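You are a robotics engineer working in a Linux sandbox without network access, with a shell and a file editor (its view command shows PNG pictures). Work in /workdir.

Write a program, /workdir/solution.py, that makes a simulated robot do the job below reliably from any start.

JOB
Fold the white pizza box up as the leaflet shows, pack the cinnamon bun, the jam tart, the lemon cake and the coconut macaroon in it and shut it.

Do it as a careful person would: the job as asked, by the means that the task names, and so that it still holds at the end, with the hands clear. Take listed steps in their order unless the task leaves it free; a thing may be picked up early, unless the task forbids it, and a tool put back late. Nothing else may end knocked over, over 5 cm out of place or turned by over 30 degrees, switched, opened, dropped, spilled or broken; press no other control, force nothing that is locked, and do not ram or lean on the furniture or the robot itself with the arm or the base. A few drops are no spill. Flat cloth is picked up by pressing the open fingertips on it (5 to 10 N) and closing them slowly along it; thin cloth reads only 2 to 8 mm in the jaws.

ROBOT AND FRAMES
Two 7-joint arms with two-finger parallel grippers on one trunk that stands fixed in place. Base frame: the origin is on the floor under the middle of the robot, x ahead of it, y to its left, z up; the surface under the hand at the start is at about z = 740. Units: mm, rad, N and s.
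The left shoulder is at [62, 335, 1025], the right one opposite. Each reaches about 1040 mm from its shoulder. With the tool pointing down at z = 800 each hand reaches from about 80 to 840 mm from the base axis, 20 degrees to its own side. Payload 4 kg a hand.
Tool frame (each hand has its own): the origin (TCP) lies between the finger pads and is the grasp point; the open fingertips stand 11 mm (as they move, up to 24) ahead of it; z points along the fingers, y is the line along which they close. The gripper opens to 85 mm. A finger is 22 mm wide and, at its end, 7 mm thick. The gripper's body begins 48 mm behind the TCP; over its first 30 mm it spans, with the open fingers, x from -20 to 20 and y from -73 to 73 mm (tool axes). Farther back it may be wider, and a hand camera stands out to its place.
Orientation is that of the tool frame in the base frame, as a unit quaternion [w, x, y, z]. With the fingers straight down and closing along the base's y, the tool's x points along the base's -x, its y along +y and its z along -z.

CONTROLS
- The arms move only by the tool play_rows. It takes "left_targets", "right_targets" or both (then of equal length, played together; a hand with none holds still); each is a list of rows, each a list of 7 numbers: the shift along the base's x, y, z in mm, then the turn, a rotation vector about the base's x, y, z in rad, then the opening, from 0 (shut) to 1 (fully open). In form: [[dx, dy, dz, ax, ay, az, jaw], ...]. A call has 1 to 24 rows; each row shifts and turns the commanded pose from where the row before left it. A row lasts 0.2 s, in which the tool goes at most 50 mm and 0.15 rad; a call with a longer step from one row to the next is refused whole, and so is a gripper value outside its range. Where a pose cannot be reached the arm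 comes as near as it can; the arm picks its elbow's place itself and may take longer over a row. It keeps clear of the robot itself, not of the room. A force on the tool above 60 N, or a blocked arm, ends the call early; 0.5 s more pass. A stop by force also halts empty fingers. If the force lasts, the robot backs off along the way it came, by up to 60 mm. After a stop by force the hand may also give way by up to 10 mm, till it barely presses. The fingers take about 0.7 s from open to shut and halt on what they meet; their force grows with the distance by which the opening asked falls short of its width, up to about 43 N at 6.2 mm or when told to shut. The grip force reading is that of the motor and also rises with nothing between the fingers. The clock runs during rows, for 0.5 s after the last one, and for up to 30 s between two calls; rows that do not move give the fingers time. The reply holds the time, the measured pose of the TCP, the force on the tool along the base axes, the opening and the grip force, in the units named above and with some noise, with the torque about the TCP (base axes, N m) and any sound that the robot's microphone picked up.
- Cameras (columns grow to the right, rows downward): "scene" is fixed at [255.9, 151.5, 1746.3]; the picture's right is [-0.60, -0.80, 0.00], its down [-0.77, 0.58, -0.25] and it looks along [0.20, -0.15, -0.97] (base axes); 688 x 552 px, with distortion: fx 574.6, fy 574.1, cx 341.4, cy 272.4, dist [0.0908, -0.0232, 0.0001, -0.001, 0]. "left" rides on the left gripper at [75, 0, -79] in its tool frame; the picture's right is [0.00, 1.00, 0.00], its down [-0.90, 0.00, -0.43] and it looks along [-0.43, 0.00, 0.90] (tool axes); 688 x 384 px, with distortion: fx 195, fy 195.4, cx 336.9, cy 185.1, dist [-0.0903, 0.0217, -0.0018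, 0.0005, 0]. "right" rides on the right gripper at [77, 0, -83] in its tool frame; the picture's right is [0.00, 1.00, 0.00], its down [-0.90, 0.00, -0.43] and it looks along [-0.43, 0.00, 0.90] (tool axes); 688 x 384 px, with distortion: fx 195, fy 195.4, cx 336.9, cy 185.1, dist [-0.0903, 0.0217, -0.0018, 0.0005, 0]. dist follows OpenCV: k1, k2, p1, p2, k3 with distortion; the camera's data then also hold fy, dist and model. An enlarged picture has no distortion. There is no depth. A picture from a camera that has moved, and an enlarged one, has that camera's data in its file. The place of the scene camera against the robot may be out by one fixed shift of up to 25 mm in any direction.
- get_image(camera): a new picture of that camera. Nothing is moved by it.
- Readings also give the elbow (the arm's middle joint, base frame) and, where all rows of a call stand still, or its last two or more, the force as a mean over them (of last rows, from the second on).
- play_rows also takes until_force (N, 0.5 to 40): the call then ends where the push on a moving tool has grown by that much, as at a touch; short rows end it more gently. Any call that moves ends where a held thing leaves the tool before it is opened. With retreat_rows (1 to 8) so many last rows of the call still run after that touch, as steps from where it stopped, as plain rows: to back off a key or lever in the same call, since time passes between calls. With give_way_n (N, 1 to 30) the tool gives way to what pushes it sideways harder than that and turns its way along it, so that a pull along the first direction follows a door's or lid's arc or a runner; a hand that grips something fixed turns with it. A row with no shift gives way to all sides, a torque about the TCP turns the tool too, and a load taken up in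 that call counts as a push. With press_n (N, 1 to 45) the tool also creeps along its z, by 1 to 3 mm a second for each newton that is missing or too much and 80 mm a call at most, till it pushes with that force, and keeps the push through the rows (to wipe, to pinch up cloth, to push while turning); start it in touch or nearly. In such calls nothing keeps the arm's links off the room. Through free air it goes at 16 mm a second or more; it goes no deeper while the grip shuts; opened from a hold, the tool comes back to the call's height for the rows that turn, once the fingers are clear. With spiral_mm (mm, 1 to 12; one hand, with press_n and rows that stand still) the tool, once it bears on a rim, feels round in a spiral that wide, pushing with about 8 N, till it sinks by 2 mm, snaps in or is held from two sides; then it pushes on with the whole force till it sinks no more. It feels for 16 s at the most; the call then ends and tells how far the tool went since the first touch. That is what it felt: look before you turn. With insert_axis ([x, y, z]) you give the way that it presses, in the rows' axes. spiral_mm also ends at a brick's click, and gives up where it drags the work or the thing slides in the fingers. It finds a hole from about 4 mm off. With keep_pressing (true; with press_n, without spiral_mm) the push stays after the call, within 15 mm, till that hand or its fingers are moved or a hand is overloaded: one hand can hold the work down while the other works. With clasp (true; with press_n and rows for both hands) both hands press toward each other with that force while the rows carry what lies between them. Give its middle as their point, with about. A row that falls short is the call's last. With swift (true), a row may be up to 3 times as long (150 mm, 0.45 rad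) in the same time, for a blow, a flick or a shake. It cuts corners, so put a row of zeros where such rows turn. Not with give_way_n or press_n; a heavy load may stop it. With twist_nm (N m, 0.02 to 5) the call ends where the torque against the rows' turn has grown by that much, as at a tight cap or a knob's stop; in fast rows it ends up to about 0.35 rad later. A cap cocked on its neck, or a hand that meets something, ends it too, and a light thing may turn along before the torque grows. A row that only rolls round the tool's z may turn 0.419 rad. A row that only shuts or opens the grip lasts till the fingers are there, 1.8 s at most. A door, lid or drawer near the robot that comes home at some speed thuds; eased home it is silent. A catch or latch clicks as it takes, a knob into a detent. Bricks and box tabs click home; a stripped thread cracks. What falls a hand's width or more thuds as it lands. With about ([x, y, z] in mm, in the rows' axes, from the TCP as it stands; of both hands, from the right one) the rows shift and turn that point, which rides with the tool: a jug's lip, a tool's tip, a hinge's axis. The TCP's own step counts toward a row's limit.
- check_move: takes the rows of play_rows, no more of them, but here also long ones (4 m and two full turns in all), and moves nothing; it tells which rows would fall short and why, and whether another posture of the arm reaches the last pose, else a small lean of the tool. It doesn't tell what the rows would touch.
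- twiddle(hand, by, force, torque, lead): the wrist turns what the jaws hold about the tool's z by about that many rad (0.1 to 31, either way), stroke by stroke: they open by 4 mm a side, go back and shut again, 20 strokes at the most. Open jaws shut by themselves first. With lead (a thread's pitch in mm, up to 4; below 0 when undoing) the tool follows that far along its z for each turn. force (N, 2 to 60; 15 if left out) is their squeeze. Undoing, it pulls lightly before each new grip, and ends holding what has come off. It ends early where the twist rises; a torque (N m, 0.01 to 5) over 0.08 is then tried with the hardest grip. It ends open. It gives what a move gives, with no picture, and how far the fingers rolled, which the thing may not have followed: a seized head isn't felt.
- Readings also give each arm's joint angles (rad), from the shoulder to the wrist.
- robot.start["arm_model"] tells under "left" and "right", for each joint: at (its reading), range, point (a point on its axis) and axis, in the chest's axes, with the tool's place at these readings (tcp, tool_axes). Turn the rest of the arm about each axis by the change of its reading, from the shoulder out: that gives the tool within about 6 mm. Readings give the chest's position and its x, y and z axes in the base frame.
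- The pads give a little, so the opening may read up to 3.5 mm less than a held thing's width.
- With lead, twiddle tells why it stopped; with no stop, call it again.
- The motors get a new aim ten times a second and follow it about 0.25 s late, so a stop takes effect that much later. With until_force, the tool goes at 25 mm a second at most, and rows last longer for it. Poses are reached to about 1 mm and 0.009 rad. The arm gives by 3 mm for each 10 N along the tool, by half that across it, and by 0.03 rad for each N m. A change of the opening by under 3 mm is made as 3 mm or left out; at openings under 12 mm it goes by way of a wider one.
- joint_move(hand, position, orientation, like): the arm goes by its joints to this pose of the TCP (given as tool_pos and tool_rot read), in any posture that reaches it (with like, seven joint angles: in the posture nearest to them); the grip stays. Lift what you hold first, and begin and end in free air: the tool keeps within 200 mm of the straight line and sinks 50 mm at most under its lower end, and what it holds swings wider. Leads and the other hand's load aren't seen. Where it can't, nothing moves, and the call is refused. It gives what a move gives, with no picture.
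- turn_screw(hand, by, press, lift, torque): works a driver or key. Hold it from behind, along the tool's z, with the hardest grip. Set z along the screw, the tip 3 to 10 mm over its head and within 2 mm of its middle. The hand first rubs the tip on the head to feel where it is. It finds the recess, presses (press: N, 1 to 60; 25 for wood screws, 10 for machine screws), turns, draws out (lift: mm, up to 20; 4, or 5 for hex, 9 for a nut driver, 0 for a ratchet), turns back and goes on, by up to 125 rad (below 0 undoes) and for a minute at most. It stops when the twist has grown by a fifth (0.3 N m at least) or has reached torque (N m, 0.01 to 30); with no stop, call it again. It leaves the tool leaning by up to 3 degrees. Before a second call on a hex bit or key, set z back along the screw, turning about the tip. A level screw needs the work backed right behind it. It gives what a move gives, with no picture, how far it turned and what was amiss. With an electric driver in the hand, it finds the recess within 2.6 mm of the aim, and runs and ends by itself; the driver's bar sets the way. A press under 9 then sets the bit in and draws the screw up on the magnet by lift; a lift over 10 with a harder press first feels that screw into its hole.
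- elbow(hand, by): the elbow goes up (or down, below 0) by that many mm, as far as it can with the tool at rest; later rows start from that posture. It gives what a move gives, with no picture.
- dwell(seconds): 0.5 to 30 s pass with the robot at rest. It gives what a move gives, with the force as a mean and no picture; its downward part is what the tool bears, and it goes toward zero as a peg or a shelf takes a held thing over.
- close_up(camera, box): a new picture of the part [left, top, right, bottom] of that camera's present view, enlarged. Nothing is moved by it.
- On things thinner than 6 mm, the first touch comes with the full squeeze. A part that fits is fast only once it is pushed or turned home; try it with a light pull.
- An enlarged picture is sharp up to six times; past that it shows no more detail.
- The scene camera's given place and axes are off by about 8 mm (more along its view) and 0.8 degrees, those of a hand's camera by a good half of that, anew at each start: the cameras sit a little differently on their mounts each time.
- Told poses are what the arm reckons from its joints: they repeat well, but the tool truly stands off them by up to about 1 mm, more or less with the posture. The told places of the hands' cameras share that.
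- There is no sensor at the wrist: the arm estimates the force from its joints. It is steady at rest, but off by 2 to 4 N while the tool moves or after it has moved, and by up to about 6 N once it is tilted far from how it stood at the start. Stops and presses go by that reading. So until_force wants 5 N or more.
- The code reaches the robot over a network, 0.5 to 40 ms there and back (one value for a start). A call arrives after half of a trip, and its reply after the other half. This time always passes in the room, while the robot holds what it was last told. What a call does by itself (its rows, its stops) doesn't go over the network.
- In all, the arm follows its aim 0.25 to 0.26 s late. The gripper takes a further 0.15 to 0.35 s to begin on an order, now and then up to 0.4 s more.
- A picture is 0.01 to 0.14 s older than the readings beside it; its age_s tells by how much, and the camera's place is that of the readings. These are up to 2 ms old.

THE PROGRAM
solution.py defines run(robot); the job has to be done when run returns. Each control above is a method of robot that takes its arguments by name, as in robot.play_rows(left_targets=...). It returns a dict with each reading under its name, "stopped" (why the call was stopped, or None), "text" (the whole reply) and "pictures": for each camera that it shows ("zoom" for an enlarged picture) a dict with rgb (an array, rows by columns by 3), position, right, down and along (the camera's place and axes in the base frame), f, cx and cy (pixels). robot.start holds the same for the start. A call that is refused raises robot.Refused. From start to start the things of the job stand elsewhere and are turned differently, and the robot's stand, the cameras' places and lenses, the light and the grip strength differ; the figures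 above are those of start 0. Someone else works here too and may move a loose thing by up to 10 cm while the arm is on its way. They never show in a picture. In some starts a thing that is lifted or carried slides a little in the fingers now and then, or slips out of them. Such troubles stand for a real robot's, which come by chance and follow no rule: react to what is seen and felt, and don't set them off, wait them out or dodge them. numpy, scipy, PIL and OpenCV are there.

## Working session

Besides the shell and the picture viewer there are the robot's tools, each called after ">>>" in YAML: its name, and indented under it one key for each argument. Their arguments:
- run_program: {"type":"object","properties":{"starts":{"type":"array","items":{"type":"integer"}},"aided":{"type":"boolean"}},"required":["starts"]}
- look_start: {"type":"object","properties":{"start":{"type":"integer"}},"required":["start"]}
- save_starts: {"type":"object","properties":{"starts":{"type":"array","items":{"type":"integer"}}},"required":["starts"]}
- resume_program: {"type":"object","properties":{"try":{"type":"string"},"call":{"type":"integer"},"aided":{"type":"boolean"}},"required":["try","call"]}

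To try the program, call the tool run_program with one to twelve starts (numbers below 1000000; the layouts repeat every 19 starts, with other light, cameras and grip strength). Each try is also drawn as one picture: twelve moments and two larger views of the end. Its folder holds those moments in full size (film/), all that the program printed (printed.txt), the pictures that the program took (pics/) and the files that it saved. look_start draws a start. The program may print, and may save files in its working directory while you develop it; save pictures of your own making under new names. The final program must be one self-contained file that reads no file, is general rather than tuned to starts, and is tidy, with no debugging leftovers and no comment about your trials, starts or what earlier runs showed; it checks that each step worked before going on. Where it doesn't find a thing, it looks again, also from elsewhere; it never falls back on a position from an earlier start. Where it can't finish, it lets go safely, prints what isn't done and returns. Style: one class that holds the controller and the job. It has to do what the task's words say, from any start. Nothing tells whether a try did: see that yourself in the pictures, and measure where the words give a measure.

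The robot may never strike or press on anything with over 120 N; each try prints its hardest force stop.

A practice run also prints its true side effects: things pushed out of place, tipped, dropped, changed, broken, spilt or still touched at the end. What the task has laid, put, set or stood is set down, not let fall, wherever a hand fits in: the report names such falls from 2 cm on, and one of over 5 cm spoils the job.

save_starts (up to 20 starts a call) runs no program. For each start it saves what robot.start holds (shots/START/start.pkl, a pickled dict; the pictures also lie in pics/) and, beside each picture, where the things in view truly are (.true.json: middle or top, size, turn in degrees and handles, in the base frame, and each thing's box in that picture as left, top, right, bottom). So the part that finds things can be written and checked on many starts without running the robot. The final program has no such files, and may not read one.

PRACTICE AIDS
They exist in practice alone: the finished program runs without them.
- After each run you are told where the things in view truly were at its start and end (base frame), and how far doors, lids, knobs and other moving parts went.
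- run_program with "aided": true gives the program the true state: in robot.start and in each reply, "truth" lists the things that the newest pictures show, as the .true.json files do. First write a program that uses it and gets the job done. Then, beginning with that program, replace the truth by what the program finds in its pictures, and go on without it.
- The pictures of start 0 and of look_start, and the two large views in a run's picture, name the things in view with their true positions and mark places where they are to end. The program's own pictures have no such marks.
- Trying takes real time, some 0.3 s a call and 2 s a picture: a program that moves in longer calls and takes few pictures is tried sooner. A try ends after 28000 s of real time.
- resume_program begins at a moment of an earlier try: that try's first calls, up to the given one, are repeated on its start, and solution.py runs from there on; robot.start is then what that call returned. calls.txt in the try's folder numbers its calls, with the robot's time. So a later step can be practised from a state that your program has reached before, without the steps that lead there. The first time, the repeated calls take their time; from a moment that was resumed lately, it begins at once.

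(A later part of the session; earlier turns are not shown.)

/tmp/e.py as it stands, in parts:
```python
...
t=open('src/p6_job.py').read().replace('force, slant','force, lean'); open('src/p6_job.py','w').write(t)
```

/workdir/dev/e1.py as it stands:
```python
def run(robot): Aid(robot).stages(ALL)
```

```bash
cd /workdir && cat src/p4_look.py src/p5_fold.py; ls runs/084_start2008/pics | grep png | tail -40 | tr '\n' ' '; sed -n 200,341p runs/084_start2008/calls.txt | cut -c1-170
```

```text
    def calibrate(self):
        """Looks at the flat blank from many sides with both cameras and fits their mounts to it."""
        views = []
        for hand, end, y in ((self.aft, 1, 270), (self.fore, -1, -130)):
            self.retire(*set(SHOULDER) - {hand})
            for point, camera in (((0, 30 * end, 150), 90 * end), ((0, y, 170), 135 * end), ((0, y, 60), FAR),
                                  ((0, y + 60 * end, 80), -90 * end), ((0, y / 2, 150), FAR)):
                self.move(hand, self.pose(hand, point, down(camera)))
                views.append(self.picture(hand))
        self.fit(views, mounts=True, spans=(20, 14, 10, 6, 4, 3, 3))
        return views

    def survey(self):
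        """Finds the blank, calibrates both hand cameras on it and maps the free table."""
        for hand in sorted(SHOULDER, key=lambda each: self.aim[each].place[1] * SHOULDER[each][1]):
            self.swing_to(hand, lookout(hand))
        for ahead in (0, 70, -70):
            self.mount = {hand: np.zeros(6) for hand in SHOULDER}
            wide = []
            for outward in (0, 70):
                self.play({hand: [lookout(hand, ahead, 0, outward)] * 3 for hand in SHOULDER})
                wide += [self.picture(hand) for hand in SHOULDER]
            self.search(wide, (250, -450), (730, 350), np.arange(0, 360, 2.5))
            self.fit(wide, mounts=True)
            if max(self.agreement(view).sum() for view in wide) < 60:
                continue
            self.fore, self.aft = ('left', 'right') if unit(self.box[2])[0] < 0 else ('right', 'left')
            close = self.calibrate()
            shares = [self.share([view]) for view in close]
            self.log(f'survey {[round(100 * share) for share in shares]}', [])
            if min(shares) > 0.5:
                self.chart(wide + close)
                return
        raise JobFailed('the flat box is not to be seen')

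    def share(self, views):
        """The share of the box's edges that the views show where they should."""
        found = np.concatenate([self.agreement(view) for view in views])
        return found.sum() / max(len(found), 40)

    def merit(self, views):
        return sum(np.sum(self.agreement(view) - 0.4) for view in views)

    def scan(self, views, name, expected):
        """Sets a crease to the angle that fits the views best."""
        merits = {}
        pitch = 1.0 if name in ('back', 'lid') else 2.0
        for angle in np.arange(-50 if 'ear' in name[0] else 0, max(expected, 55) + 14, pitch):
            self.angles[name] = angle
            merits[angle] = self.merit(views) - np.sqrt(2 * abs(angle - expected) + 8)
        self.angles[name] = max(merits, key=merits.get)

    def settle(self, views, creases=(), states=()):
        """Fits the box to the views, in each likely state, from where it was and from wherever else it may be."""
        box, angles = self.box, self.angles
        fits = []
        for state in states or [angles]:
            self.angles = state
            self.search(views, box[:2] - 128, box[:2] + 132, box[2] + np.arange(-36, 37, 3))
            moved = np.linalg.norm((self.box - box) * (1, 1, 3)) > 6
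            for doubt, start in [(0, box)] + [(8, self.box)] * int(moved):
                self.box, self.angles = start, dict(state)
                self.fit(views, creases, spans=(7, 4))
                for name in creases:
                    self.scan(views, name, state[name])
                self.fit(views, creases, spans=(4, 3))
                fits.append((self.merit(views) - doubt, self.box, self.angles))
        _, self.box, self.angles = max(fits, key=lambda fit: fit[0])
        if self.share(views) > 0.45:
            return True
        self.box, self.angles = box, angles
        return False

    def look(self, hand, *creases, states=()):
        """Measures anew where the box is and how the named creases stand, if need be from higher up."""
        away = 50 if hand == self.aft else -50
        for shift in ((0, 0), (70, away), (-140, 0), None):
            if self.settle([self.picture(each) for each in SHOULDER if each in (hand, self.holder)], creases, states):
                return
            if shift:
                self.move(hand, self.risen(hand, 240), self.pose(hand, (*self.tip(hand)[:2] + shift, 240), down(FAR)))
        raise JobFailed('the box is not to be seen')

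    def inspect(self, hand, y, camera, *creases, height=130, states=()):
        """Looks at the box from above its middle line, and pins it anew if it has moved under the holding hand."""
        self.move(hand, self.risen(hand, height - 40), self.pose(hand, (0, y, height), down(camera)))
        self.look(hand, *creases, states=states)
        if self.holder:
            self.hold(self.holder, self.held_at)

    def spot_pastry(self, view, pastry, middle, reach, shun=()):
        """The likeliest place of a pastry within reach of a middle, and how much it looks like it there."""
        grid = level_grid(middle[:2] - reach - 36, middle[:2] + reach + 36, 1.0, 22)
        rgb = sample(view['rgb'], self.project(view, grid))
        tint = cv2.GaussianBlur(tints(rgb), (0, 0), 1.5)
        rise = np.gradient(tint, axis=0) + 1j * np.gradient(tint, axis=1)
        rise *= self.in_sight(view, grid)[..., None] / np.sqrt(np.sum(abs(rise) ** 2, -1, keepdims=True) + 0.008 ** 2)
        around = np.add.outer(np.arange(-36, 37), 1j * np.arange(-36, 37))[..., None]
        radius = abs(around)

        def mean(image, weight, factor=1):
            return fftconvolve(image, factor * weight / weight.sum(), 'same').real

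        rim = mean(rise, np.exp(-((radius - pastry.radius) / 1.5) ** 2), np.exp(-1j * np.angle(around)))
        own = mean(np.minimum(tint, 0.75), (radius > 8) & (radius < 18))
        beside = np.maximum(mean(np.minimum(tint, 0.45), (radius > 28) & (radius < 36)), PALEST_BOARD)
        off_tint = np.linalg.norm(own - beside - pastry.tint, axis=-1)
        score = np.linalg.norm(rim, axis=-1) - 3 * np.maximum(off_tint - pastry.leeway, 0)
        if pastry.specks and view['f'] > 2 * (view['position'][2] - TABLE):
            xx, xy, yy = (ndimage.gaussian_filter(np.log(rgb[..., 2] + 12), 1.1, order)
                          for order in ((2, 0), (1, 1), (0, 2)))
            specks = ndimage.maximum_filter((xx + yy) / 2 - np.hypot((xx - yy) / 2, xy), 7)
            specks = np.clip(specks / 0.008 - 0.7, 0, 1)[..., None]
            score += (mean(specks, radius < 23) - mean(specks, (radius > 25) & (radius < 33)))[..., 0] - 0.15
        for place in shun:
            score[np.linalg.norm(grid - place, axis=-1) < 25] = 0
        score, grid = score[36:-36, 36:-36], grid[36:-36, 36:-36]
        return grid[np.unravel_index(score.argmax(), score.shape)], score.max()

    # ---------------------------------------------------------------- handling the card

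    def retire(self, *hands):
        """Takes hands up and away to their own sides."""
        height = max(self.outline(*PANELS)[:, 2].max() + 35, 130)
        self.play({hand: [self.risen(hand, height), lookout(hand, -30, 200)] for hand in hands})

    def hold(self, hand, y):
        """Pins the card to the table with shut fingers, at y on the box's middle line."""
        if self.holder == hand and np.linalg.norm(self.tip(hand)[:2] - (0, y)) < 10:
            self.bear_down()
            return
        self.let_go()
        way = FRONT if hand == self.fore else BACK
        axes = down(way, 24, way)
        other = self.aft if hand == self.fore else self.fore
        if not self.holds(other) and (self.tip(other)[1] - y) * np.sign(way) > -160:
            self.move(other, self.risen(other, 90), self.pose(other, (0, y, 130) - 170 * unit(way), down(FAR)))
        self.move(hand, self.risen(hand, 90), self.pose(hand, (0, y, 110), axes))
        self.look(hand)
        self.move(hand, self.pose(hand, (0, y, 85), axes), self.pose(hand, (0, y, 14), axes), step=25)
        self.holder, self.held_at = hand, y
        self.move(hand, self.pose(hand, (0, y, 6.5), axes, push=-28 * UP), step=6)
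        self.trim({hand: -28 * UP})
        self.log('hold', [hand])

    def let_go(self):
        """Lifts the hand that pins the card."""
        if self.holder:
            hand, self.holder = self.holder, None
            here = self.aim[hand]._replace(place=self.measured(hand).place)
            self.move(hand, *[here._replace(place=here.place + z * UP) for z in (0, 5, 15, 100)], step=25)

    def lift_edge(self, hand, name, y, force, lean):
        """Raises a lying panel by pushing on its cut edge with the pad of an open finger and dragging that up."""
        panel = PANELS[name]
        out, opening = unit(panel.way), 66
        hinge = np.array([panel.hinge[0], y, 0])
        axes = down(BACK if panel.way in (NEAR, FAR) else FAR, lean, panel.way)
        pad = np.array([0, opening / 2 * np.sign(axes[:, 1] @ out), 0])

        def at(radius, height, push=(0, 0, 0)):
            return self.pose(hand, hinge + radius * out + height * UP, axes, opening, pad, push)

        radius, gap, _ = panel.length * unit(max(self.angles[name], 0))
        height = max(gap - 5, 0)
        ground = -5 * UP * (height == 0)
        self.move(hand, self.risen(hand, 80), at(radius + 8, 80), at(radius + 8, height + 8))
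        self.move(hand, at(radius + 8, height, ground), at(radius, height, ground),
                  at(radius - 2, height, ground - 8 * out), step=4)
        for _ in range(2):
            ground[2] = min(ground[2], self.push(hand)[2]) if height == 0 else self.push(hand)[2]
            self.trim({hand: ground - force * out, self.holder: force / 4 * out - 32 * UP})
        self.log('push')
        reached, trace = 0.0, ''
        for _ in range(20):
            contact = self.tip(hand) + axes @ pad - hinge
            edge = contact + (gap - height) * UP
            angle = azimuth_of((edge @ out, edge[2]))
            along, under = slope(panel.way, angle)
            pressure = -self.push(hand) @ along
            trace += f' |{angle:.0f} r{edge @ along:.0f} N{pressure:.0f} T{-self.push(hand) @ under:.0f}'
            if pressure < 0.35 * force or edge @ along < panel.length - 12:
                break
            reached = angle
            if angle > 55:
                break
            step = self.give(hand, self.aim[hand].place, 0.7 * (pressure - force) * along)
            step -= self.axes @ slope(panel.way, angle + 3)[1] * (4 if angle < 22 else 7)
            self.move(hand, self.aim[hand]._replace(place=self.aim[hand].place + step), step=3)
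        self.say(trace)
        pinned = self.aim[self.holder]
        eased = self.measured(self.holder).place + self.give(self.holder, pinned.place, -28 * UP)
        self.play({hand: [at(contact @ out, contact[2] + 3), at(panel.length + 14, contact[2] + 15)],
                   self.holder: [pinned._replace(place=eased)]}, step=15)
        self.angles[name] = max(self.angles[name], (0.5 if name == 'inner' else 0.6) * reached - 9)
        self.look(hand)

    def bend(self, hand, name, y, top):
        """Pushes a lifted side panel over to the angle top and keeps it there till the crease has set."""
        panel, start = PANELS[name], min(self.angles[name], 75)
        out, hinge = unit(panel.way), np.array([panel.hinge[0], y, CARD / 2])
        axes = down(BACK, 26, BACK)
        corners = np.array([(x, side * y, -z) for x in (-8, 8) for side in (1, -1)
                            for y, z in ((5.5, 0), (11, 6.5), (12.5, 11))]) @ axes.T

        def at(angle, force, off=(0, 0, 0)):
            along, under = slope(panel.way, angle)
            if angle < 95:
                point = hinge + panel.length * along + CARD / 2 * under + 12.5 * out
                point[2] = max(point[2] - 15, 6.5)
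                return self.pose(hand, point + off, axes, push=-force * out)
            corner = corners[np.argmin(corners @ under)] * [1, 0, 1]
            return self.pose(hand, hinge + (panel.length - 8) * along + CARD / 2 * under - corner, axes,
                             push=-force * under)

        self.move(hand, self.risen(hand, 55), at(start, 0, 12 * out + 45 * UP),
                  *[at(start, 0, 9 * out + rise * UP) for rise in (12, 4, 0)])
        if self.move(hand, *[at(angle, 5) for angle in np.linspace(start, 90, 5)], step=15, until_force=25):
            self.move(hand, *[at(angle, 5) for angle in np.linspace(105, top, 5)], step=15)
            self.log('bent', [hand])
            self.wait(5)
            self.move(hand, *[at(angle, 0) for angle in np.linspace(top, 0.6 * top - 15, 5)], step=20)
            self.angles[name] = 0.57 * top
        self.move(hand, self.pose(hand, self.tip(hand) + 6 * out, axes))

    def turn_ear(self, hand, name, top):
        """Sweeps a shut hand round an ear's upright hinge till the ear is turned in by top."""
        panel = PANELS[name]
        side, end = name[1], unit(panel.way)[1]
        hinge = np.array([side * 77, panel.hinge[1], 8])
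        axes = down(panel.way)

        def at(angle, rise=0):
            c, s, _ = unit(angle)
            along, behind = np.array([-side * s, end * c, 0]), np.array([side * c, end * s, 0])
            finger = max(11 * abs(s) + 5.5 * abs(c), 7 * abs(s) + 22 * abs(c))
            return self.pose(hand, hinge + 40 * along + (CARD / 2 + finger) * behind + rise * UP, axes)

        start = self.angles[name] - 22
        behind_ear = self.move(hand, self.risen(hand, 75), at(start, 70), at(start, 10))
        if behind_ear and self.move(hand, *map(at, np.linspace(start, top, 13)), step=20):
            self.log('ear')
            self.wait(5)
            self.move(hand, *map(at, np.linspace(top, 75, 7)), at(75, 70), step=25)

    def end_pose(self, hand, name, chain, lean, opening=0.0):
        """The grip on the panel at one end of the blank, with the wall that carries it raised by chain."""
        panel = PANELS[name]
        root = np.array([0, np.sign(panel.hinge[1]) * 81.6, CARD / 2])
        radius = abs(panel.hinge[1]) - 81.6 + min(chain / 10, 1)
        point = root + radius * slope(panel.way, chain)[0] + 16 * slope(panel.way, 90 - lean)[0]
        return self.pose(hand, point, down(FAR, lean, panel.way), opening)

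    def scoop(self, hand, name):
        """Slips one finger under the lifted panel at an end of the blank and pinches that panel."""
        panel = PANELS[name]
        out, hinge = unit(panel.way), np.array([*panel.hinge, 0])
        axes = down(FAR, 30, panel.way)

        def at(radius, height, opening):
            pad = (0, np.sign(axes[:, 1] @ out) * opening / 2, 0)
            return self.pose(hand, hinge + radius * out + height * UP, axes, opening, pad)

        start = panel.length + 12
        self.move(hand, self.risen(hand, 55), *[at(start, 50, 36)] * 2, at(start, 6, 36), step=25)
        self.move(hand, at(panel.length - 14, 7, 36), at(20, 10, 36), at(16, 12, 28), at(13, 13, 20), at(11, 14, 12),
                  *[self.end_pose(hand, name, 0, 30)] * 4, step=9)
        self.log('scoop', [hand])

    def pinch_from_above(self, hand, name):
        """Pinches the panel at an end of the blank where it already stands up."""
        panel = PANELS[name]
        above = self.pose(hand, (*panel.hinge, 75) + 27 * unit(panel.way), down(FAR, 20, panel.way), 44)
        self.move(hand, above, above, self.end_pose(hand, name, 0, 20, 44), step=25)
        self.grip(hand, 0)
        self.log('pinch', [hand])

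    def spots(self, places, x, y):
        """Where a point of the box frame is with the box at each of many places, as complex numbers."""
        return places[:, :2] @ (1, 1j) + complex(self.mirror[0] * x, y) * np.exp(1j * np.radians(places[:, 2]))

    def lack(self, places, x, y, need):
        """By how much the free room round that point falls short of the need."""
        cell = (self.spots(places, x, y) - complex(*CHART_LOW)) / CHART_PITCH
        return np.maximum(need - ndimage.map_coordinates(self.room, [cell.real, cell.imag], order=1), 0)

    def best_place(self, stages):
        """The place for the box where weighted stages of work have room and are in easy reach."""
        square = 180 * round(self.box[2] / 180)
        places = np.stack(np.meshgrid(self.box[0] + np.arange(-200, 201, 10), self.box[1] + np.arange(-300, 301, 10),
                                      square + np.arange(-30, 31, 3.0)), -1).reshape(-1, 3)
        places = np.vstack([self.box, places])

        cost = 0.004 * np.sum((places - self.box) ** 2, 1) + 3 * (places[:, 2] - square) ** 2
        middle = [(x, y) for x in (-76, 0, 76) for y in range(-80, 290, 60)]
        for x, y in middle + both_halves([(114, 182), (114, 261), (56, 325)]):
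            cost += 4 * self.lack(places, x, y, 15) ** 2 + self.lack((places + self.box) / 2, x, y, 0) ** 2
        for weight, spaces, reaches in stages:
            cost += 8 * weight * sum(self.lack(places, *space) ** 2 for space in spaces)
            for hand, x, y in reaches:
                span = abs(self.spots(places, x, y) - complex(*SHOULDER[hand][:2]))
                cost += weight * (0.05 * (span - span.clip(340, 600)) ** 2 + (span - span.clip(285, 685)) ** 2)
        return places[np.argmin(cost) if cost[0] - cost.min() > 150 else 0]

    def straddle(self, hand, wall, axes):
        """Lowers the open fingers on both sides of a spot of a wall."""
        self.move(hand, *[self.pose(hand, (*wall, z), axes, 40) for z in (75, 75, 22)], step=25)

    def draw_box(self, hand, wall, axes, opening, target):
        """Takes the box by a spot of a wall and draws it over the table toward a place."""
        self.straddle(hand, wall, axes)
        self.grip(hand, opening)
        grip, path = self.aim[hand], []
        for part in np.linspace(0, 1, 7):
            x, y, yaw = part * (target - self.box)
            rotation = turn(yaw * UP)
            path.append(Pose(self.origin + (x, y, 0) + rotation @ (grip.place - self.origin),
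                             rotation @ grip.axes, opening))
        self.haul(hand, *path, step=15, swing=3)
        done = np.argmin([np.linalg.norm(pose.place - self.aim[hand].place) for pose in path]) / 6
        self.log(f'slid {self.box} {target}', [hand])
        self.box = self.box + done * (target - self.box)
        self.grip(hand, 40)

    def slide_box(self, hand, wall, camera, opening, target):
        """Slides the box to a place and checks that it is there."""
        for _ in range(3):
            if np.linalg.norm((target - self.box) * (1, 1, 3)) < 15:
                return
            self.let_go()
            self.retire(*set(SHOULDER) - {hand})
            self.draw_box(hand, wall, down(camera), opening, target)
            self.inspect(hand, 2 * wall[1] if camera == BACK else -20, camera)

    def pull_free(self, side, target):
        """Holds down what lies on the blank and draws the blank out from under it by a raised side."""
        x, y, _ = self.local(self.burden)
        above = self.pose(self.aft, (x, y, 130), down(FAR))
        self.move(self.aft, self.risen(self.aft, 130), above)
        self.move(self.aft, self.pose(self.aft, (x, y, 2), down(FAR), push=-14 * UP), step=12)
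        self.log('burden', [self.aft])
        self.let_go()
        self.draw_box(self.fore, (side * 76.5, -25), down(FRONT, 20, FRONT), 0, target)
        self.move(self.aft, above, step=20)
        self.retire(self.fore)
        self.inspect(self.aft, 150, FAR)
162_left.png 163_right.png 170_left.png 171_right.png 173_left.png 174_right.png 181_left.png 182_right.png 187_right.png 192_left.png 193_right.png 200_left.png 201_right.png 203_left.png 204_right.png 211_left.png 212_right.png 218_left.png 219_right.png 221_left.png 222_right.png 238_left.png 239_right.png 252_left.png 253_right.png 262_left.png 263_right.png 282_left.png 283_right.png 291_left.png 299_left.png 316_right.png 322_left.png 323_right.png 347_right.png 353_left.png 354_right.png 377_right.png 384_left.png 385_right.png 200 361.8 s play_rows
201 363.1 s play_rows
202 363.4 s get_image
203 363.8 s get_image
204 366.4 s play_rows
205 369.9 s play_rows
206 373.6 s play_rows
207 378.1 s dwell
208 379.8 s play_rows
209 380.7 s play_rows
210 382.3 s play_rows
211 383.8 s play_rows
212 385.5 s play_rows
213 387.0 s play_rows
214 388.7 s play_rows
215 389.1 s get_image
216 389.4 s get_image
217 394.1 s play_rows
218 397.5 s play_rows
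219 399.2 s play_rows
220 401.9 s play_rows
221 407.4 s dwell
222 409.9 s play_rows
223 410.8 s play_rows
224 411.1 s get_image
225 411.5 s get_image
226 415.6 s play_rows
227 417.7 s play_rows
228 419.4 s play_rows
229 421.8 s play_rows
230 423.7 s play_rows
231 425.7 s play_rows
232 427.0 s play_rows
233 428.6 s play_rows
234 429.7 s play_rows
235 430.9 s play_rows
236 434.2 s play_rows
237 435.7 s play_rows
238 438.0 s play_rows
239 439.5 s play_rows
240 441.6 s play_rows
241 443.4 s play_rows
242 443.8 s get_image
243 444.1 s get_image
244 447.9 s play_rows
245 451.3 s play_rows
246 454.0 s play_rows
247 455.5 s play_rows
248 457.4 s play_rows
249 458.9 s play_rows
250 460.2 s play_rows
251 460.5 s get_image
252 462.0 s play_rows
253 463.9 s play_rows
254 465.6 s play_rows
255 467.5 s play_rows
256 469.2 s play_rows
257 471.0 s play_rows
258 471.3 s get_image
259 473.9 s play_rows
260 475.4 s play_rows
261 477.5 s play_rows
262 479.0 s play_rows
263 484.3 s play_rows
264 486.6 s play_rows
265 487.7 s play_rows
266 488.6 s play_rows
267 489.5 s play_rows
268 490.6 s play_rows
269 494.1 s dwell
270 496.8 s play_rows
271 498.4 s play_rows
272 499.9 s play_rows
273 501.8 s play_rows
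274 502.1 s get_image
275 503.9 s play_rows
276 505.2 s play_rows
277 505.9 s play_rows
278 507.6 s play_rows
279 509.2 s play_rows
280 509.5 s get_image
281 509.8 s get_image
282 514.8 s play_rows
283 517.7 s play_rows
284 519.4 s play_rows
285 521.8 s play_rows
286 523.7 s play_rows
287 525.0 s play_rows
288 526.3 s play_rows
289 527.4 s play_rows
290 528.5 s play_rows
291 529.6 s play_rows
292 532.1 s play_rows
293 533.6 s play_rows
294 535.7 s play_rows
295 538.6 s play_rows
296 540.4 s play_rows
297 541.3 s play_rows
298 544.8 s dwell
299 547.5 s play_rows
300 549.8 s play_rows
301 551.3 s play_rows
302 553.1 s play_rows
303 553.5 s get_image
304 555.9 s play_rows
305 557.2 s play_rows
306 557.9 s play_rows
307 559.8 s play_rows
308 561.5 s play_rows
309 561.8 s get_image
310 562.1 s get_image
311 567.0 s play_rows
312 569.0 s play_rows
313 570.8 s play_rows
314 573.2 s play_rows
315 575.2 s play_rows
316 576.5 s play_rows
317 577.8 s play_rows
318 578.9 s play_rows
319 580.0 s play_rows
320 581.1 s play_rows
321 583.8 s play_rows
322 585.5 s play_rows
323 587.4 s play_rows
324 590.4 s play_rows
325 591.5 s play_rows
326 592.4 s play_rows
327 595.9 s dwell
328 598.6 s play_rows
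329 600.3 s play_rows
330 601.8 s play_rows
331 603.5 s play_rows
332 603.8 s get_image
333 605.5 s play_rows
334 606.8 s play_rows
335 607.5 s play_rows
336 609.4 s play_rows
337 611.0 s play_rows
338 611.3 s get_image
339 611.6 s get_image
340 615.5 s play_rows
341 617.4 s play_rows
```

```bash
cd /workdir && cat dev/rec.py | head -60; python3 - <<'E'
from PIL import Image, ImageDraw
d='runs/084_start2008/pics/'
names=['221_left','222_right','238_left','239_right','252_left','253_right','262_left','263_right','282_left','283_right','291_left','299_left']
W,H=688,384
im=Image.new('RGB',(W*3,H*4))
for i,n in enumerate(names):
    p=Image.open(d+n+'.png').convert('RGB'); ImageDraw.Draw(p).text((5,5),n,fill=(255,0,0))
    im.paste(p,((i%3)*W,(i//3)*H))
im.save('pics/t.png')
E
```

```text
import glob,pickle,cv2,numpy as np,sys,time
np.set_printoptions(precision=2,suppress=True,linewidth=200)
def load(run,tag=None,hand=None):
    out=[]
    for f in sorted(glob.glob(f'/workdir/runs/{run}/r_*.pkl')):
        d=pickle.load(open(f,'rb'))
        if tag and not d['tag'].startswith(tag): continue
        if hand and d['hand']!=hand: continue
        d['rgb']=cv2.imdecode(d['png'],1); d['run']=f.split('/')[-2]; out.append(d)
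    return out
def tile(ims,c,name='s',W=None,labels=None):
    W=W or min(ims[0].shape[1],1900//c); H=int(W*max(i.shape[0]/i.shape[1] for i in ims)); o=[]
    for j,im in enumerate(ims):
        if im.ndim==2: im=np.dstack([im]*3)
        k=min(W/im.shape[1],H/im.shape[0]); im=cv2.resize(np.ascontiguousarray(im[:,:,::-1]).astype(np.uint8),None,fx=k,fy=k,interpolation=cv2.INTER_AREA)[:H,:W]
        z=np.zeros((H,W,3),np.uint8); z[:im.shape[0],:im.shape[1]]=im
        if labels: cv2.putText(z,str(labels[j]),(4,H-6),0,.5,(0,255,255),1)
        o.append(z)
    while len(o)%c: o.append(o[0]*0)
    cv2.imwrite(f'/workdir/pics/{name}.png',np.vstack([np.hstack(o[i:i+c]) for i in range(0,len(o),c)]))
```

View /workdir/pics/t.png

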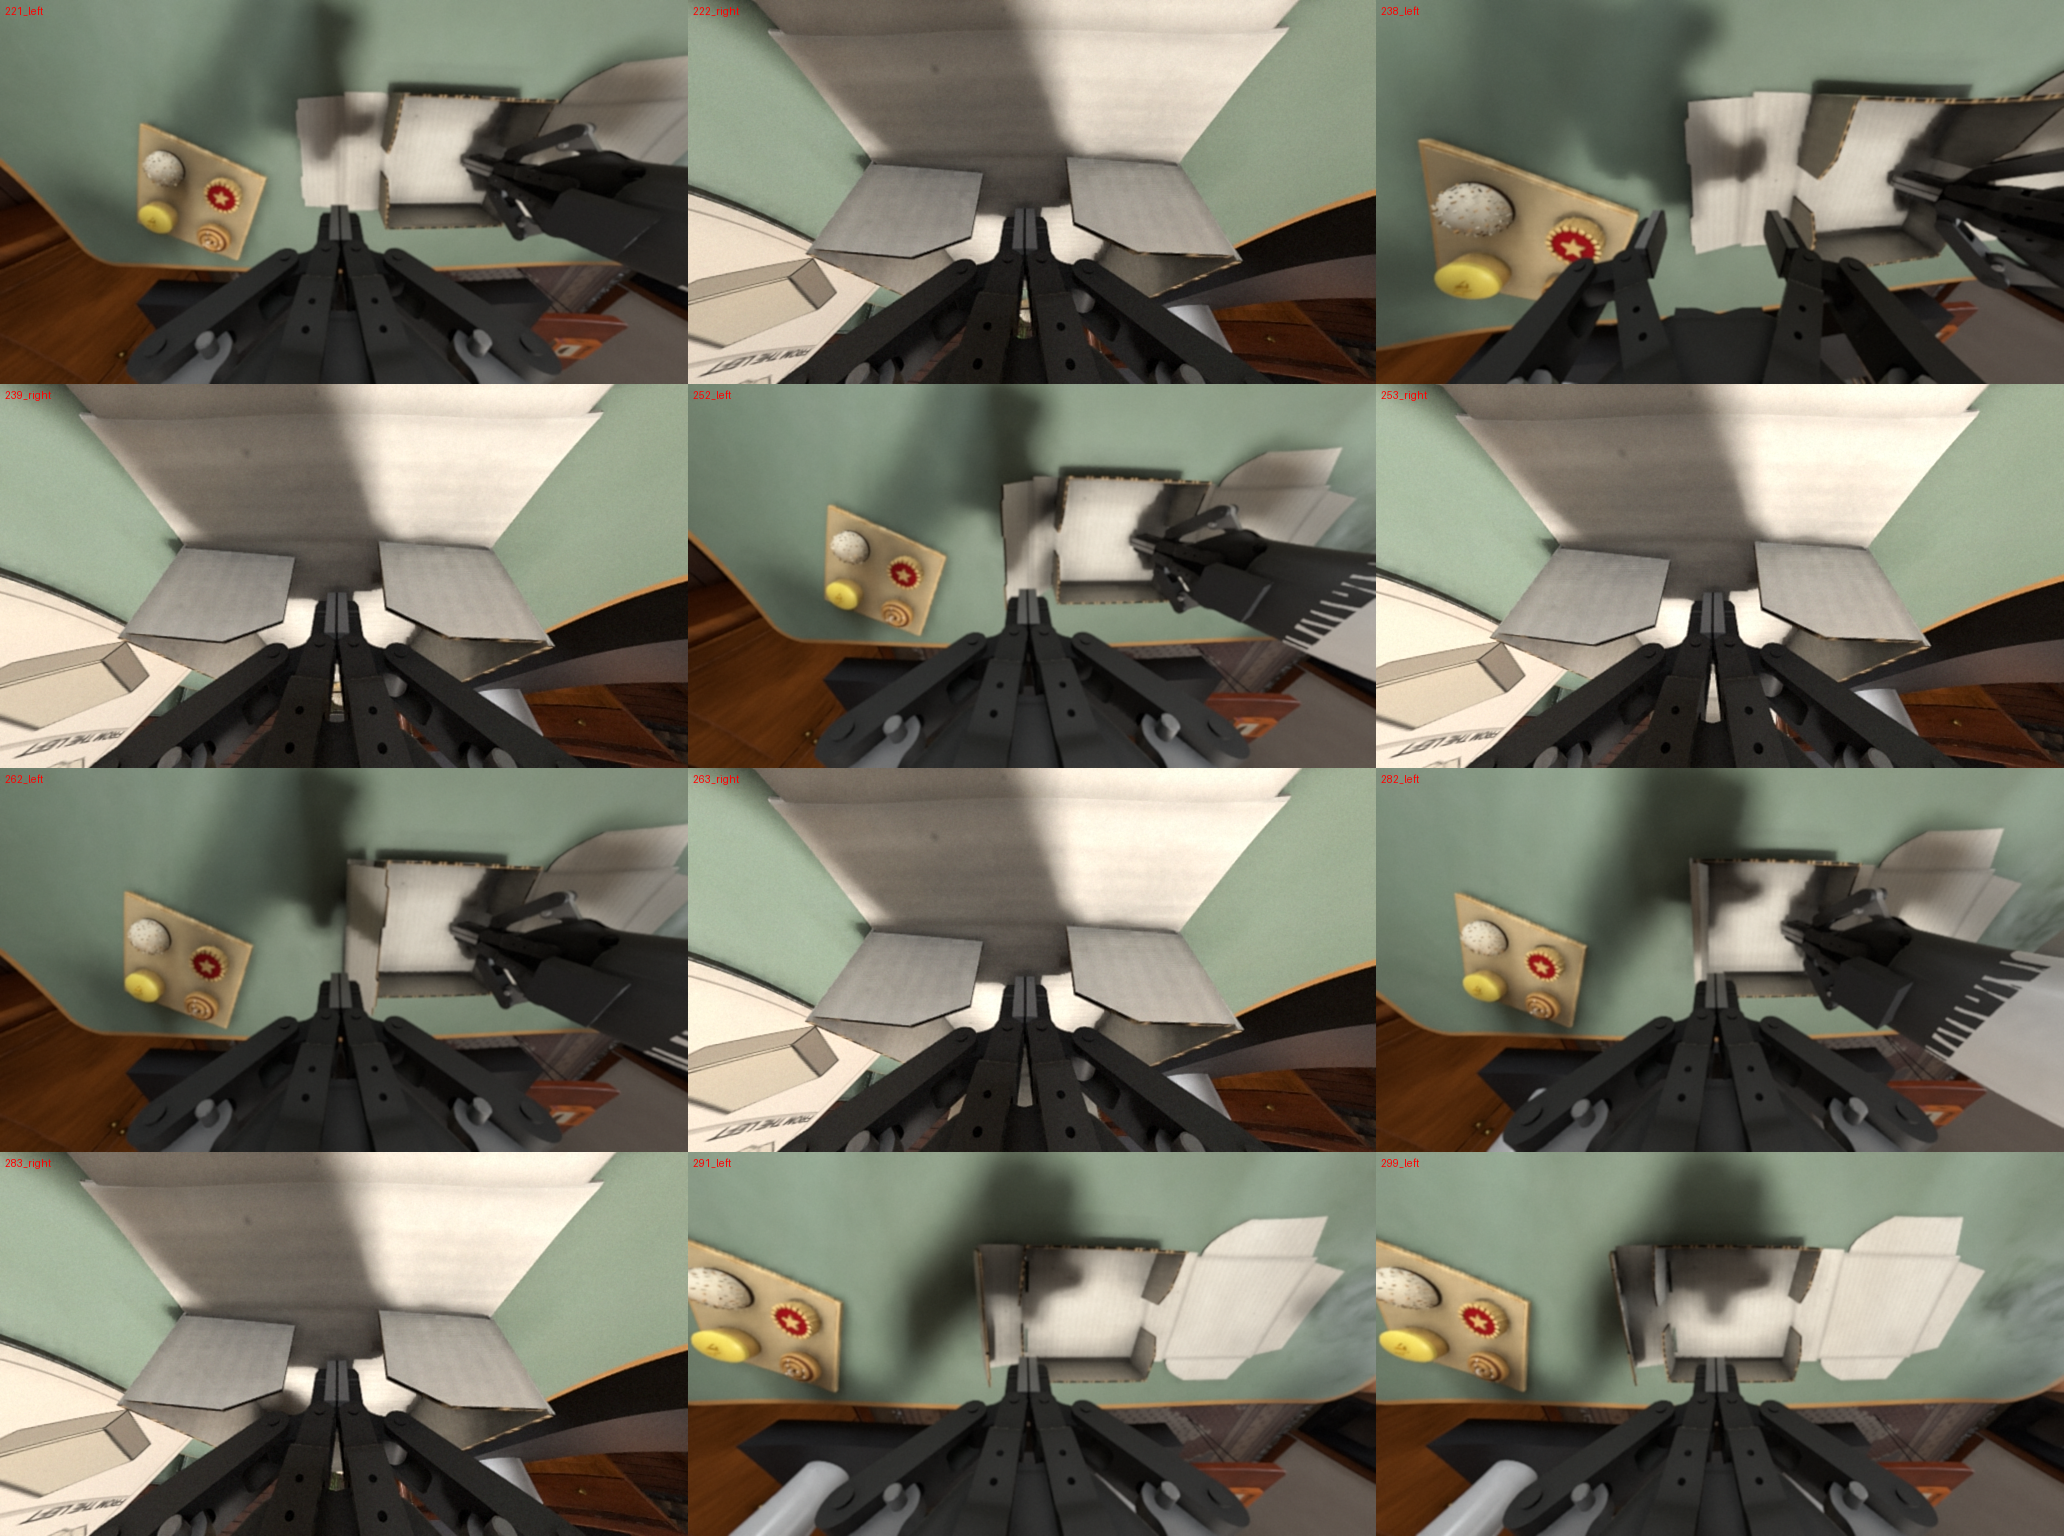

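```bash
cd /workdir && python3 - <<'E'
from PIL import Image, ImageDraw
d='runs/084_start2008/pics/'
names=['262_left','282_left','291_left','299_left','322_left','353_left']
im=Image.new('RGB',(1800,1200))
for i,n in enumerate(names):
    p=Image.open(d+n+'.png').convert('RGB').crop((230,70,430,270)).resize((600,600),Image.BICUBIC); ImageDraw.Draw(p).text((5,5),n,fill=(255,0,0))
    im.paste(p,((i%3)*600,(i//3)*600))
im.save('pics/t.png')
E
cat dev/mk.sh; ls dev; ls runs/084_start2008/film
```

```text
#!/bin/bash
cd /workdir; cat src/p[0-6]*.py > dev/sol.py; cat dev/sol.py dev/aid.py dev/e1.py > solution.py; python3 dev/mock.py
aid.py
common.py
e1.py
ed.py
ends.py
fin.py
final.py
final_077.py
final_083.py
fitc.py
front.py
geo.py
lg.py
lib.py
lift.py
mk.sh
mock.py
mockx.py
ops.py
ops2.py
r1.py
r2.py
rec.py
show.py
sides.py
sol.py
sweep.py
sweep2.py
t1.py
t10.py
t11.py
t12.py
t13.py
t14.py
t15.py
t16.py
t17.py
t18.py
t19.py
t2.py
t3.py
t4.py
t5.py
t6.py
t7.py
t8.py
t9.py
tints.npy
00_0s.png
01_29s.png
02_57s.png
03_86s.png
04_116s.png
05_146s.png
06_199s.png
07_254s.png
08_319s.png
09_394s.png
10_515s.png
11_617s.png
```

View /workdir/pics/t.png

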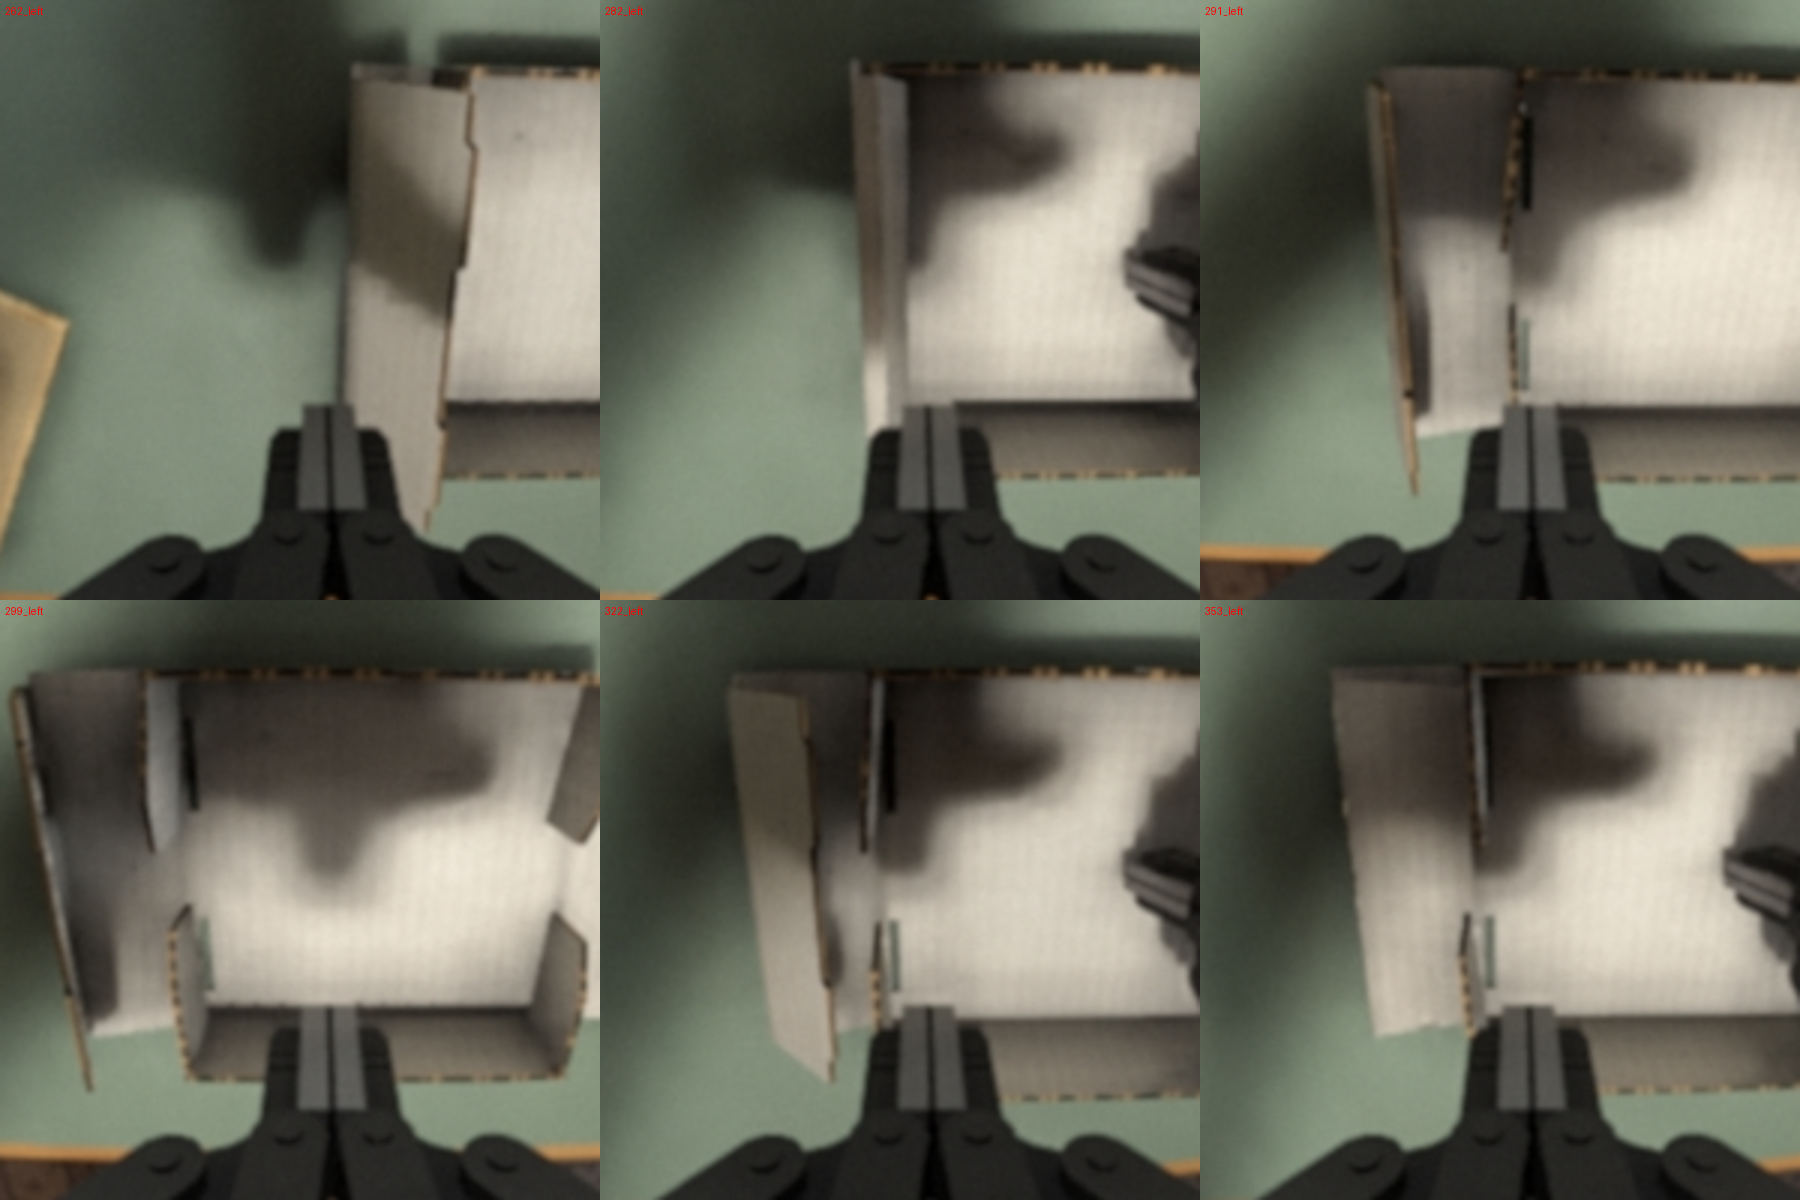

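```bash
cd /workdir && cat dev/aid.py dev/e1.py; echo ------; cat dev/r1.py; echo -----; cat dev/r2.py; echo ----; cat dev/ed.py dev/lg.py dev/fin.py
```

```text
# ================= dev aid
import pickle, time, traceback
np.set_printoptions(precision=1,suppress=True,linewidth=200)
TN={'front':'front wall','top':'wall top','inner':'inner wall','back':'back wall','lid':'lid','flap':'lid flap'}
SH={'front':'FW','top':'WT','inner':'IW','back':'BW','lid':'LID','flap':'FL'}
for sd,w in((1,'right'),(-1,'left')):
    for k,n,h in(('side','side','S'),('front ear','front ear','FE'),('back ear','back ear','BE'),('wing','lid wing','W')):
        TN[k,sd]=w+' '+n; SH[k,sd]='nf'[sd<0]+h
def wrapped(a): return (a+180)%360-180
class Aid(BoxPacker):
    def __init__(s,robot):
        s.n=0; s.T={}; s.f=open('log.txt','w'); s.t0=time.time(); s.pre={}; s.k=0
        if 'left_tool_pos' not in robot.start: robot.start.update(robot.dwell(seconds=.5))
        super().__init__(robot); s.note(robot.start)
    def note(s,r):
        if not(s.n and r.get('pictures') and s.pictured): s.fresh=set()
        s.pictured=bool(r.get('pictures'))
        for t in r.get('truth',[]): s.T[t['name']]=t; s.fresh.add(t['name'])
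    def call(s,name,**k):
        s.n+=1
        try: r=super().call(name,**k)
        except Exception as e: s.say('   !! refused',name,str(e)[:200]); raise
        s.note(r)
        ex=[l for l in r['text'].split('\n') if not l.startswith(('left_','right_','chest','time_s','stops so far')) and 'of its own' not in l and 'joints allow' not in l and l!='taken']
        if ex: s.say('   !',s.n,name,[f.name for f in traceback.extract_stack()[-6:-1] if f.name not in('play','move','wrap')],str(ex)[:260])
        return r
    def say(s,*a): print(*a,file=s.f,flush=True)
    def tname(s,k): return 'white pizza box '+TN[k if s.fore=='left' or isinstance(k,str) else (k[0],-k[1])]
    def tang(s,fresh=False): return {k:s.T[s.tname(k)]['now'] for k in TN if s.tname(k) in (s.fresh if fresh else s.T)}
    def tbox(s):
        b=s.T['white pizza box']; A={**s.angles,**s.tang()}; F=folded(A); m=1 if s.fore=='left' else -1
        P=[(0,0)];Q=[b['centre'][:2]]
        for k in s.tang(True):
            R,t=F[k]; pn=PANELS[k]
            if k in('front','back',('side',1),('side',-1),'lid','flap','top','inner') and (pn.parent=='floor' or pn.parent in s.tang(True)):
                P.append((R@[*pn.hinge,1.5]+t)[:2]*[m,1]); Q.append(s.T[s.tname(k)]['pivot'][:2])
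        P=np.array(P)@[1,1j];Q=np.array(Q)@[1,1j]
        z=((Q-Q.mean())*np.conj(P-P.mean())).sum()+3300*np.exp(1j*np.radians(b['yaw'])); z/=abs(z); c=Q.mean()-z*P.mean()
        return np.array([c.real,c.imag,np.degrees(np.angle(z))%360])
    def log(s,m,hs=None):
        o=f"{s.n} {m} "
        for h in (SHOULDER if hs is None else hs):
            o+=f"{h[0]}{s.tip(h)} P{s.push(h).round().astype(int)}"+(f" w{s.state[h+'_opening']:.1f}/{s.state[h+'_finger_force']:.1f} " if s.state[h+'_opening']>.2 else ' ')
        if 'white pizza box' in s.T:
            b=s.tbox(); A=s.tang(True); d=s.axes.T@[*(b-s.box)[:2],0]; tl=s.T['white pizza box']['tilt']
            o+=f"box({d[0]:.1f},{d[1]:.1f},{wrapped(b[2]-s.box[2]):.1f}{f' tilt{tl}' if tl else ''}) "
            ch={k:v for k,v in A.items() if abs(v-s.pre.get(k,0))>1.4}; s.pre.update(ch)
            o+=' '.join(f'{SH[k]}{v:.0f}' for k,v in ch.items())
        s.say(o)
    def view_of(s,hand,pic,tools):
        s.k+=1; tag='/'.join(f.name for f in traceback.extract_stack()[-8:-2] if f.name not in('run','stages','<listcomp>','<module>','wrap'))
        d={k:v for k,v in pic.items() if k!='rgb'}; d['png']=cv2.imencode('.png',pic['rgb'])[1]
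        d.update(hand=hand,tag=tag,n=s.n,fore=s.fore,tools={h:tuple(v) for h,v in tools.items()},box=None if s.box is None else s.box.copy(),angles=dict(s.angles),mount={h:v.copy() for h,v in s.mount.items()})
        if 'white pizza box' in s.T: d.update(tbox=s.tbox(),tang=s.tang(),fresh=list(s.tang(True)),T={k:v for k,v in s.T.items() if not k.startswith('white pizza box ')})
        d['self']=s.snapshot(('room',))
        pickle.dump(d,open(f'r_{s.n:03d}_{hand[0]}.pkl','wb'))
        return dict(super().view_of(hand,pic,tools),n=s.n)
    def settle(s,views,creases=(),states=()):
        t=time.process_time(); b0=s.box; pickle.dump(([v['n'] for v in views],creases,states),open(f'q_{s.n:03d}.pkl','wb'))
        ok=super().settle(views,creases,states); who=[f.name for f in traceback.extract_stack()[-5:-1] if f.name not in('look','inspect')][-1]
        o=f"{s.n} see {who} {'' if ok else 'NOT-OK '}{s.share(views):.2f} mv{np.linalg.norm((s.box-b0)[:2]):.0f} "+' '.join(f'{SH[k]}={s.angles[k]:.0f}' for k in creases)
        if 'white pizza box' in s.T:
            b=s.tbox(); d=s.axes.T@[*(s.box-b)[:2],0]; dy=wrapped(s.box[2]-b[2]); A=s.tang(True)
            if 'top' in A and 'inner' in A: a_,b_=('top','inner') if 'top' in creases else ('inner','top'); A[a_]+=A[b_]-s.angles[b_]; A[b_]=s.angles[b_]
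            o+=f" err({d[0]:.1f},{d[1]:.1f},{dy:.1f}) "+' '.join(f'{SH[k]}{s.angles[k]-v:+.0f}' for k,v in A.items() if abs(s.angles[k]-v)>(1.5 if k in creases else 4))
            bad=np.linalg.norm(d)>4 or abs(dy)>1.5 or any(abs(s.angles[k]-A[k])>7 for k in creases if k in A) or not ok
            if bad: o+=' BAD'
            if bad and s.cheat and 'white pizza box' in s.fresh:
                s.box=s.box+(b-s.box)*[1,1,0]-[0,0,dy]; s.angles=dict(s.angles); s.angles.update(A); ok=True
        s.say(o); return ok
    cheat=False
    def seen(s,p,place,score,how):
        s.say(f"{s.n} {how} {p.name} {score:.2f} {s.local(place)[:2]}"+(f" err{s.axes.T[:2]@(place-s.T[p.name]['centre'])}" if p.name in s.fresh else ''))
    def snapshot(s,skip=()):
        d={k:v for k,v in s.__dict__.items() if k not in('robot','f','state','t0')+skip}
        d['aim']={h:tuple(a) for h,a in s.aim.items()}; d['pastries']={p.name:v for p,v in s.pastries.items()}; return d
    def adopt(s,d):
        s.__dict__.update(d); s.aim={h:Pose(*v) for h,v in s.aim.items()}; s.pastries={p:s.pastries[p.name] for p in PASTRIES if p.name in s.pastries}
    def restore(s,run,n):
        import glob
        s.adopt(pickle.load(open(sorted(f for f in glob.glob(f'/workdir/runs/{run}/s_*.pkl') if 'survey' not in f)[0],'rb')))
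        s.adopt(pickle.load(open(glob.glob(f'/workdir/runs/{run}/r_{n:03d}_*.pkl')[0],'rb'))['self'])
    def stages(s,names,res=None):
        import glob
        if s.state['time_s']>0.01 and res:
            s.adopt(pickle.load(open(glob.glob(f'/workdir/runs/{res}/s_{names[0]}.pkl')[0],'rb')))
        try:
            for n in names:
                pickle.dump(s.snapshot(),open(f's_{n}.pkl','wb'))
                s.say(f'== {n} call {s.n} t {s.state["time_s"]}'); getattr(s,n)()
        except Exception as e:
            s.say('FAILED',repr(e) if isinstance(e,JobFailed) else traceback.format_exc())
        s.say('real',round(time.time()-s.t0),'sim',s.state['time_s'])
class Truth(Aid):
    cheat=True
ALL=['survey','fold_sides','fold_ears','fold_front','fold_back','fold_lid','pack_all','shut']
def run(robot): Aid(robot).stages(ALL)
------
from common import *
a=np.radians(-146.2);ex=np.array([np.cos(a),np.sin(a),0]);ey=np.array([-np.sin(a),np.cos(a),0])
ims=[]
for i in (1,2,3):
    p=loadpic(f'/workdir/runs/003_start7/pics/00{i}_zoom.png')
    ims.append(rect(p,[369,-206,743],ey,ex,(-210,340),(-145,145),3))
im=ims[0].copy(); im[:,int(190*3):]=ims[1][:,int(190*3):]; im[:,int(370*3):]=ims[2][:,int(370*3):]
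cv2.imwrite('/workdir/pics/rect.png',grid(im,(-210,340),(-145,145),3)[:,:,::-1])
m=((im[...,0].astype(int)-im[...,1]>-3)&(im[...,0]>0.75*np.median(im[300:500,600:800,0]))).astype(np.uint8)
cs,_=cv2.findContours(m,cv2.RETR_CCOMP,cv2.CHAIN_APPROX_NONE)
for c in cs:
    if cv2.contourArea(c)>300: print((cv2.approxPolyDP(c,2.2,True)[:,0]/3+[-210,-145])[:,::-1].round(1).tolist())
-----
from common import *
z=pickle.load(open('/workdir/runs/004_start13/z.pkl','rb'))
def v(n,xr,yr,s):
    r=z['r'+n.rstrip('w')];R=Rot.from_quat(np.array(r['right_tool_rot'])[[1,2,3,0]]).as_matrix()
    im=rect(z[n],r['right_tool_pos'],R[:,1] if n[0]=='x' else R[:,0],R[:,2],xr,yr,s)
    im=(255*(im/255.)**.5).astype(np.uint8)
    print(n,r['right_opening'])
    return grid(im,xr,yr,s,10 if s>2.5 else 20)
a=np.hstack([v(n,(-90,90),(-100,40),3) for n in('x1','x0.55','x0')])
b=np.hstack([v('y0',(-90,90),(-130,50),3),v('y0w',(-130,140),(-230,40),2),v('x0w',(-135,135),(-230,40),2)])
cv2.imwrite('/workdir/pics/g.png',np.vstack([a,b])[:,:,::-1])
----
def sub(f,*pairs):
    f='/workdir/'+f; s=open(f).read()
    for a,b in pairs:
        assert s.count(a)==1,(f,a,s.count(a)); s=s.replace(a,b)
    open(f,'w').write(s)
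def between(f,a,b,new):
    f='/workdir/'+f; s=open(f).read(); i=s.index(a); j=s.index(b,i) if b else len(s); open(f,'w').write(s[:i]+new+s[j:])
import sys,glob,re
a=sys.argv[1:]; runs=sorted(glob.glob('/workdir/runs/*')); n=runs[-1].split('/')[-1][:3]
if a and a[0].startswith('@'): n=a.pop(0)[1:]
pat=a[0] if a else '.'
for d in glob.glob(f'/workdir/runs/{n}'+('' if 'start' in n else '*')):
    print('#####',d.split('/')[-1]); on=len(a)<2
    for l in open(d+'/log.txt'):
        if l.startswith('==') and len(a)>1: on=bool(re.search(a[1],l))
        if on and re.search(pat,l): print(re.sub(r'\[ +','[',re.sub(' +',' ',l.rstrip())).replace('. ',' ').replace(' ]',']'))
import re,glob
t=''.join(open(f).read() for f in sorted(glob.glob('/workdir/src/p[0-6]*.py')))
t=t.replace("reached, trace = 0.0, ''","reached = 0.0")
t=''.join(l for l in t.splitlines(True) if not re.match(r'\s*(self\.(log|say|seen)\(|trace \+=)',l))
assert not re.search(r'self\.(log|say|seen)\b|trace',t)
open('/workdir/dev/final.py','w').write(t)
for i,l in enumerate(t.split('\n'),1):
    if len(l)>120: print('long',i,l)
print(len(t.split('\n')),'lines')
```

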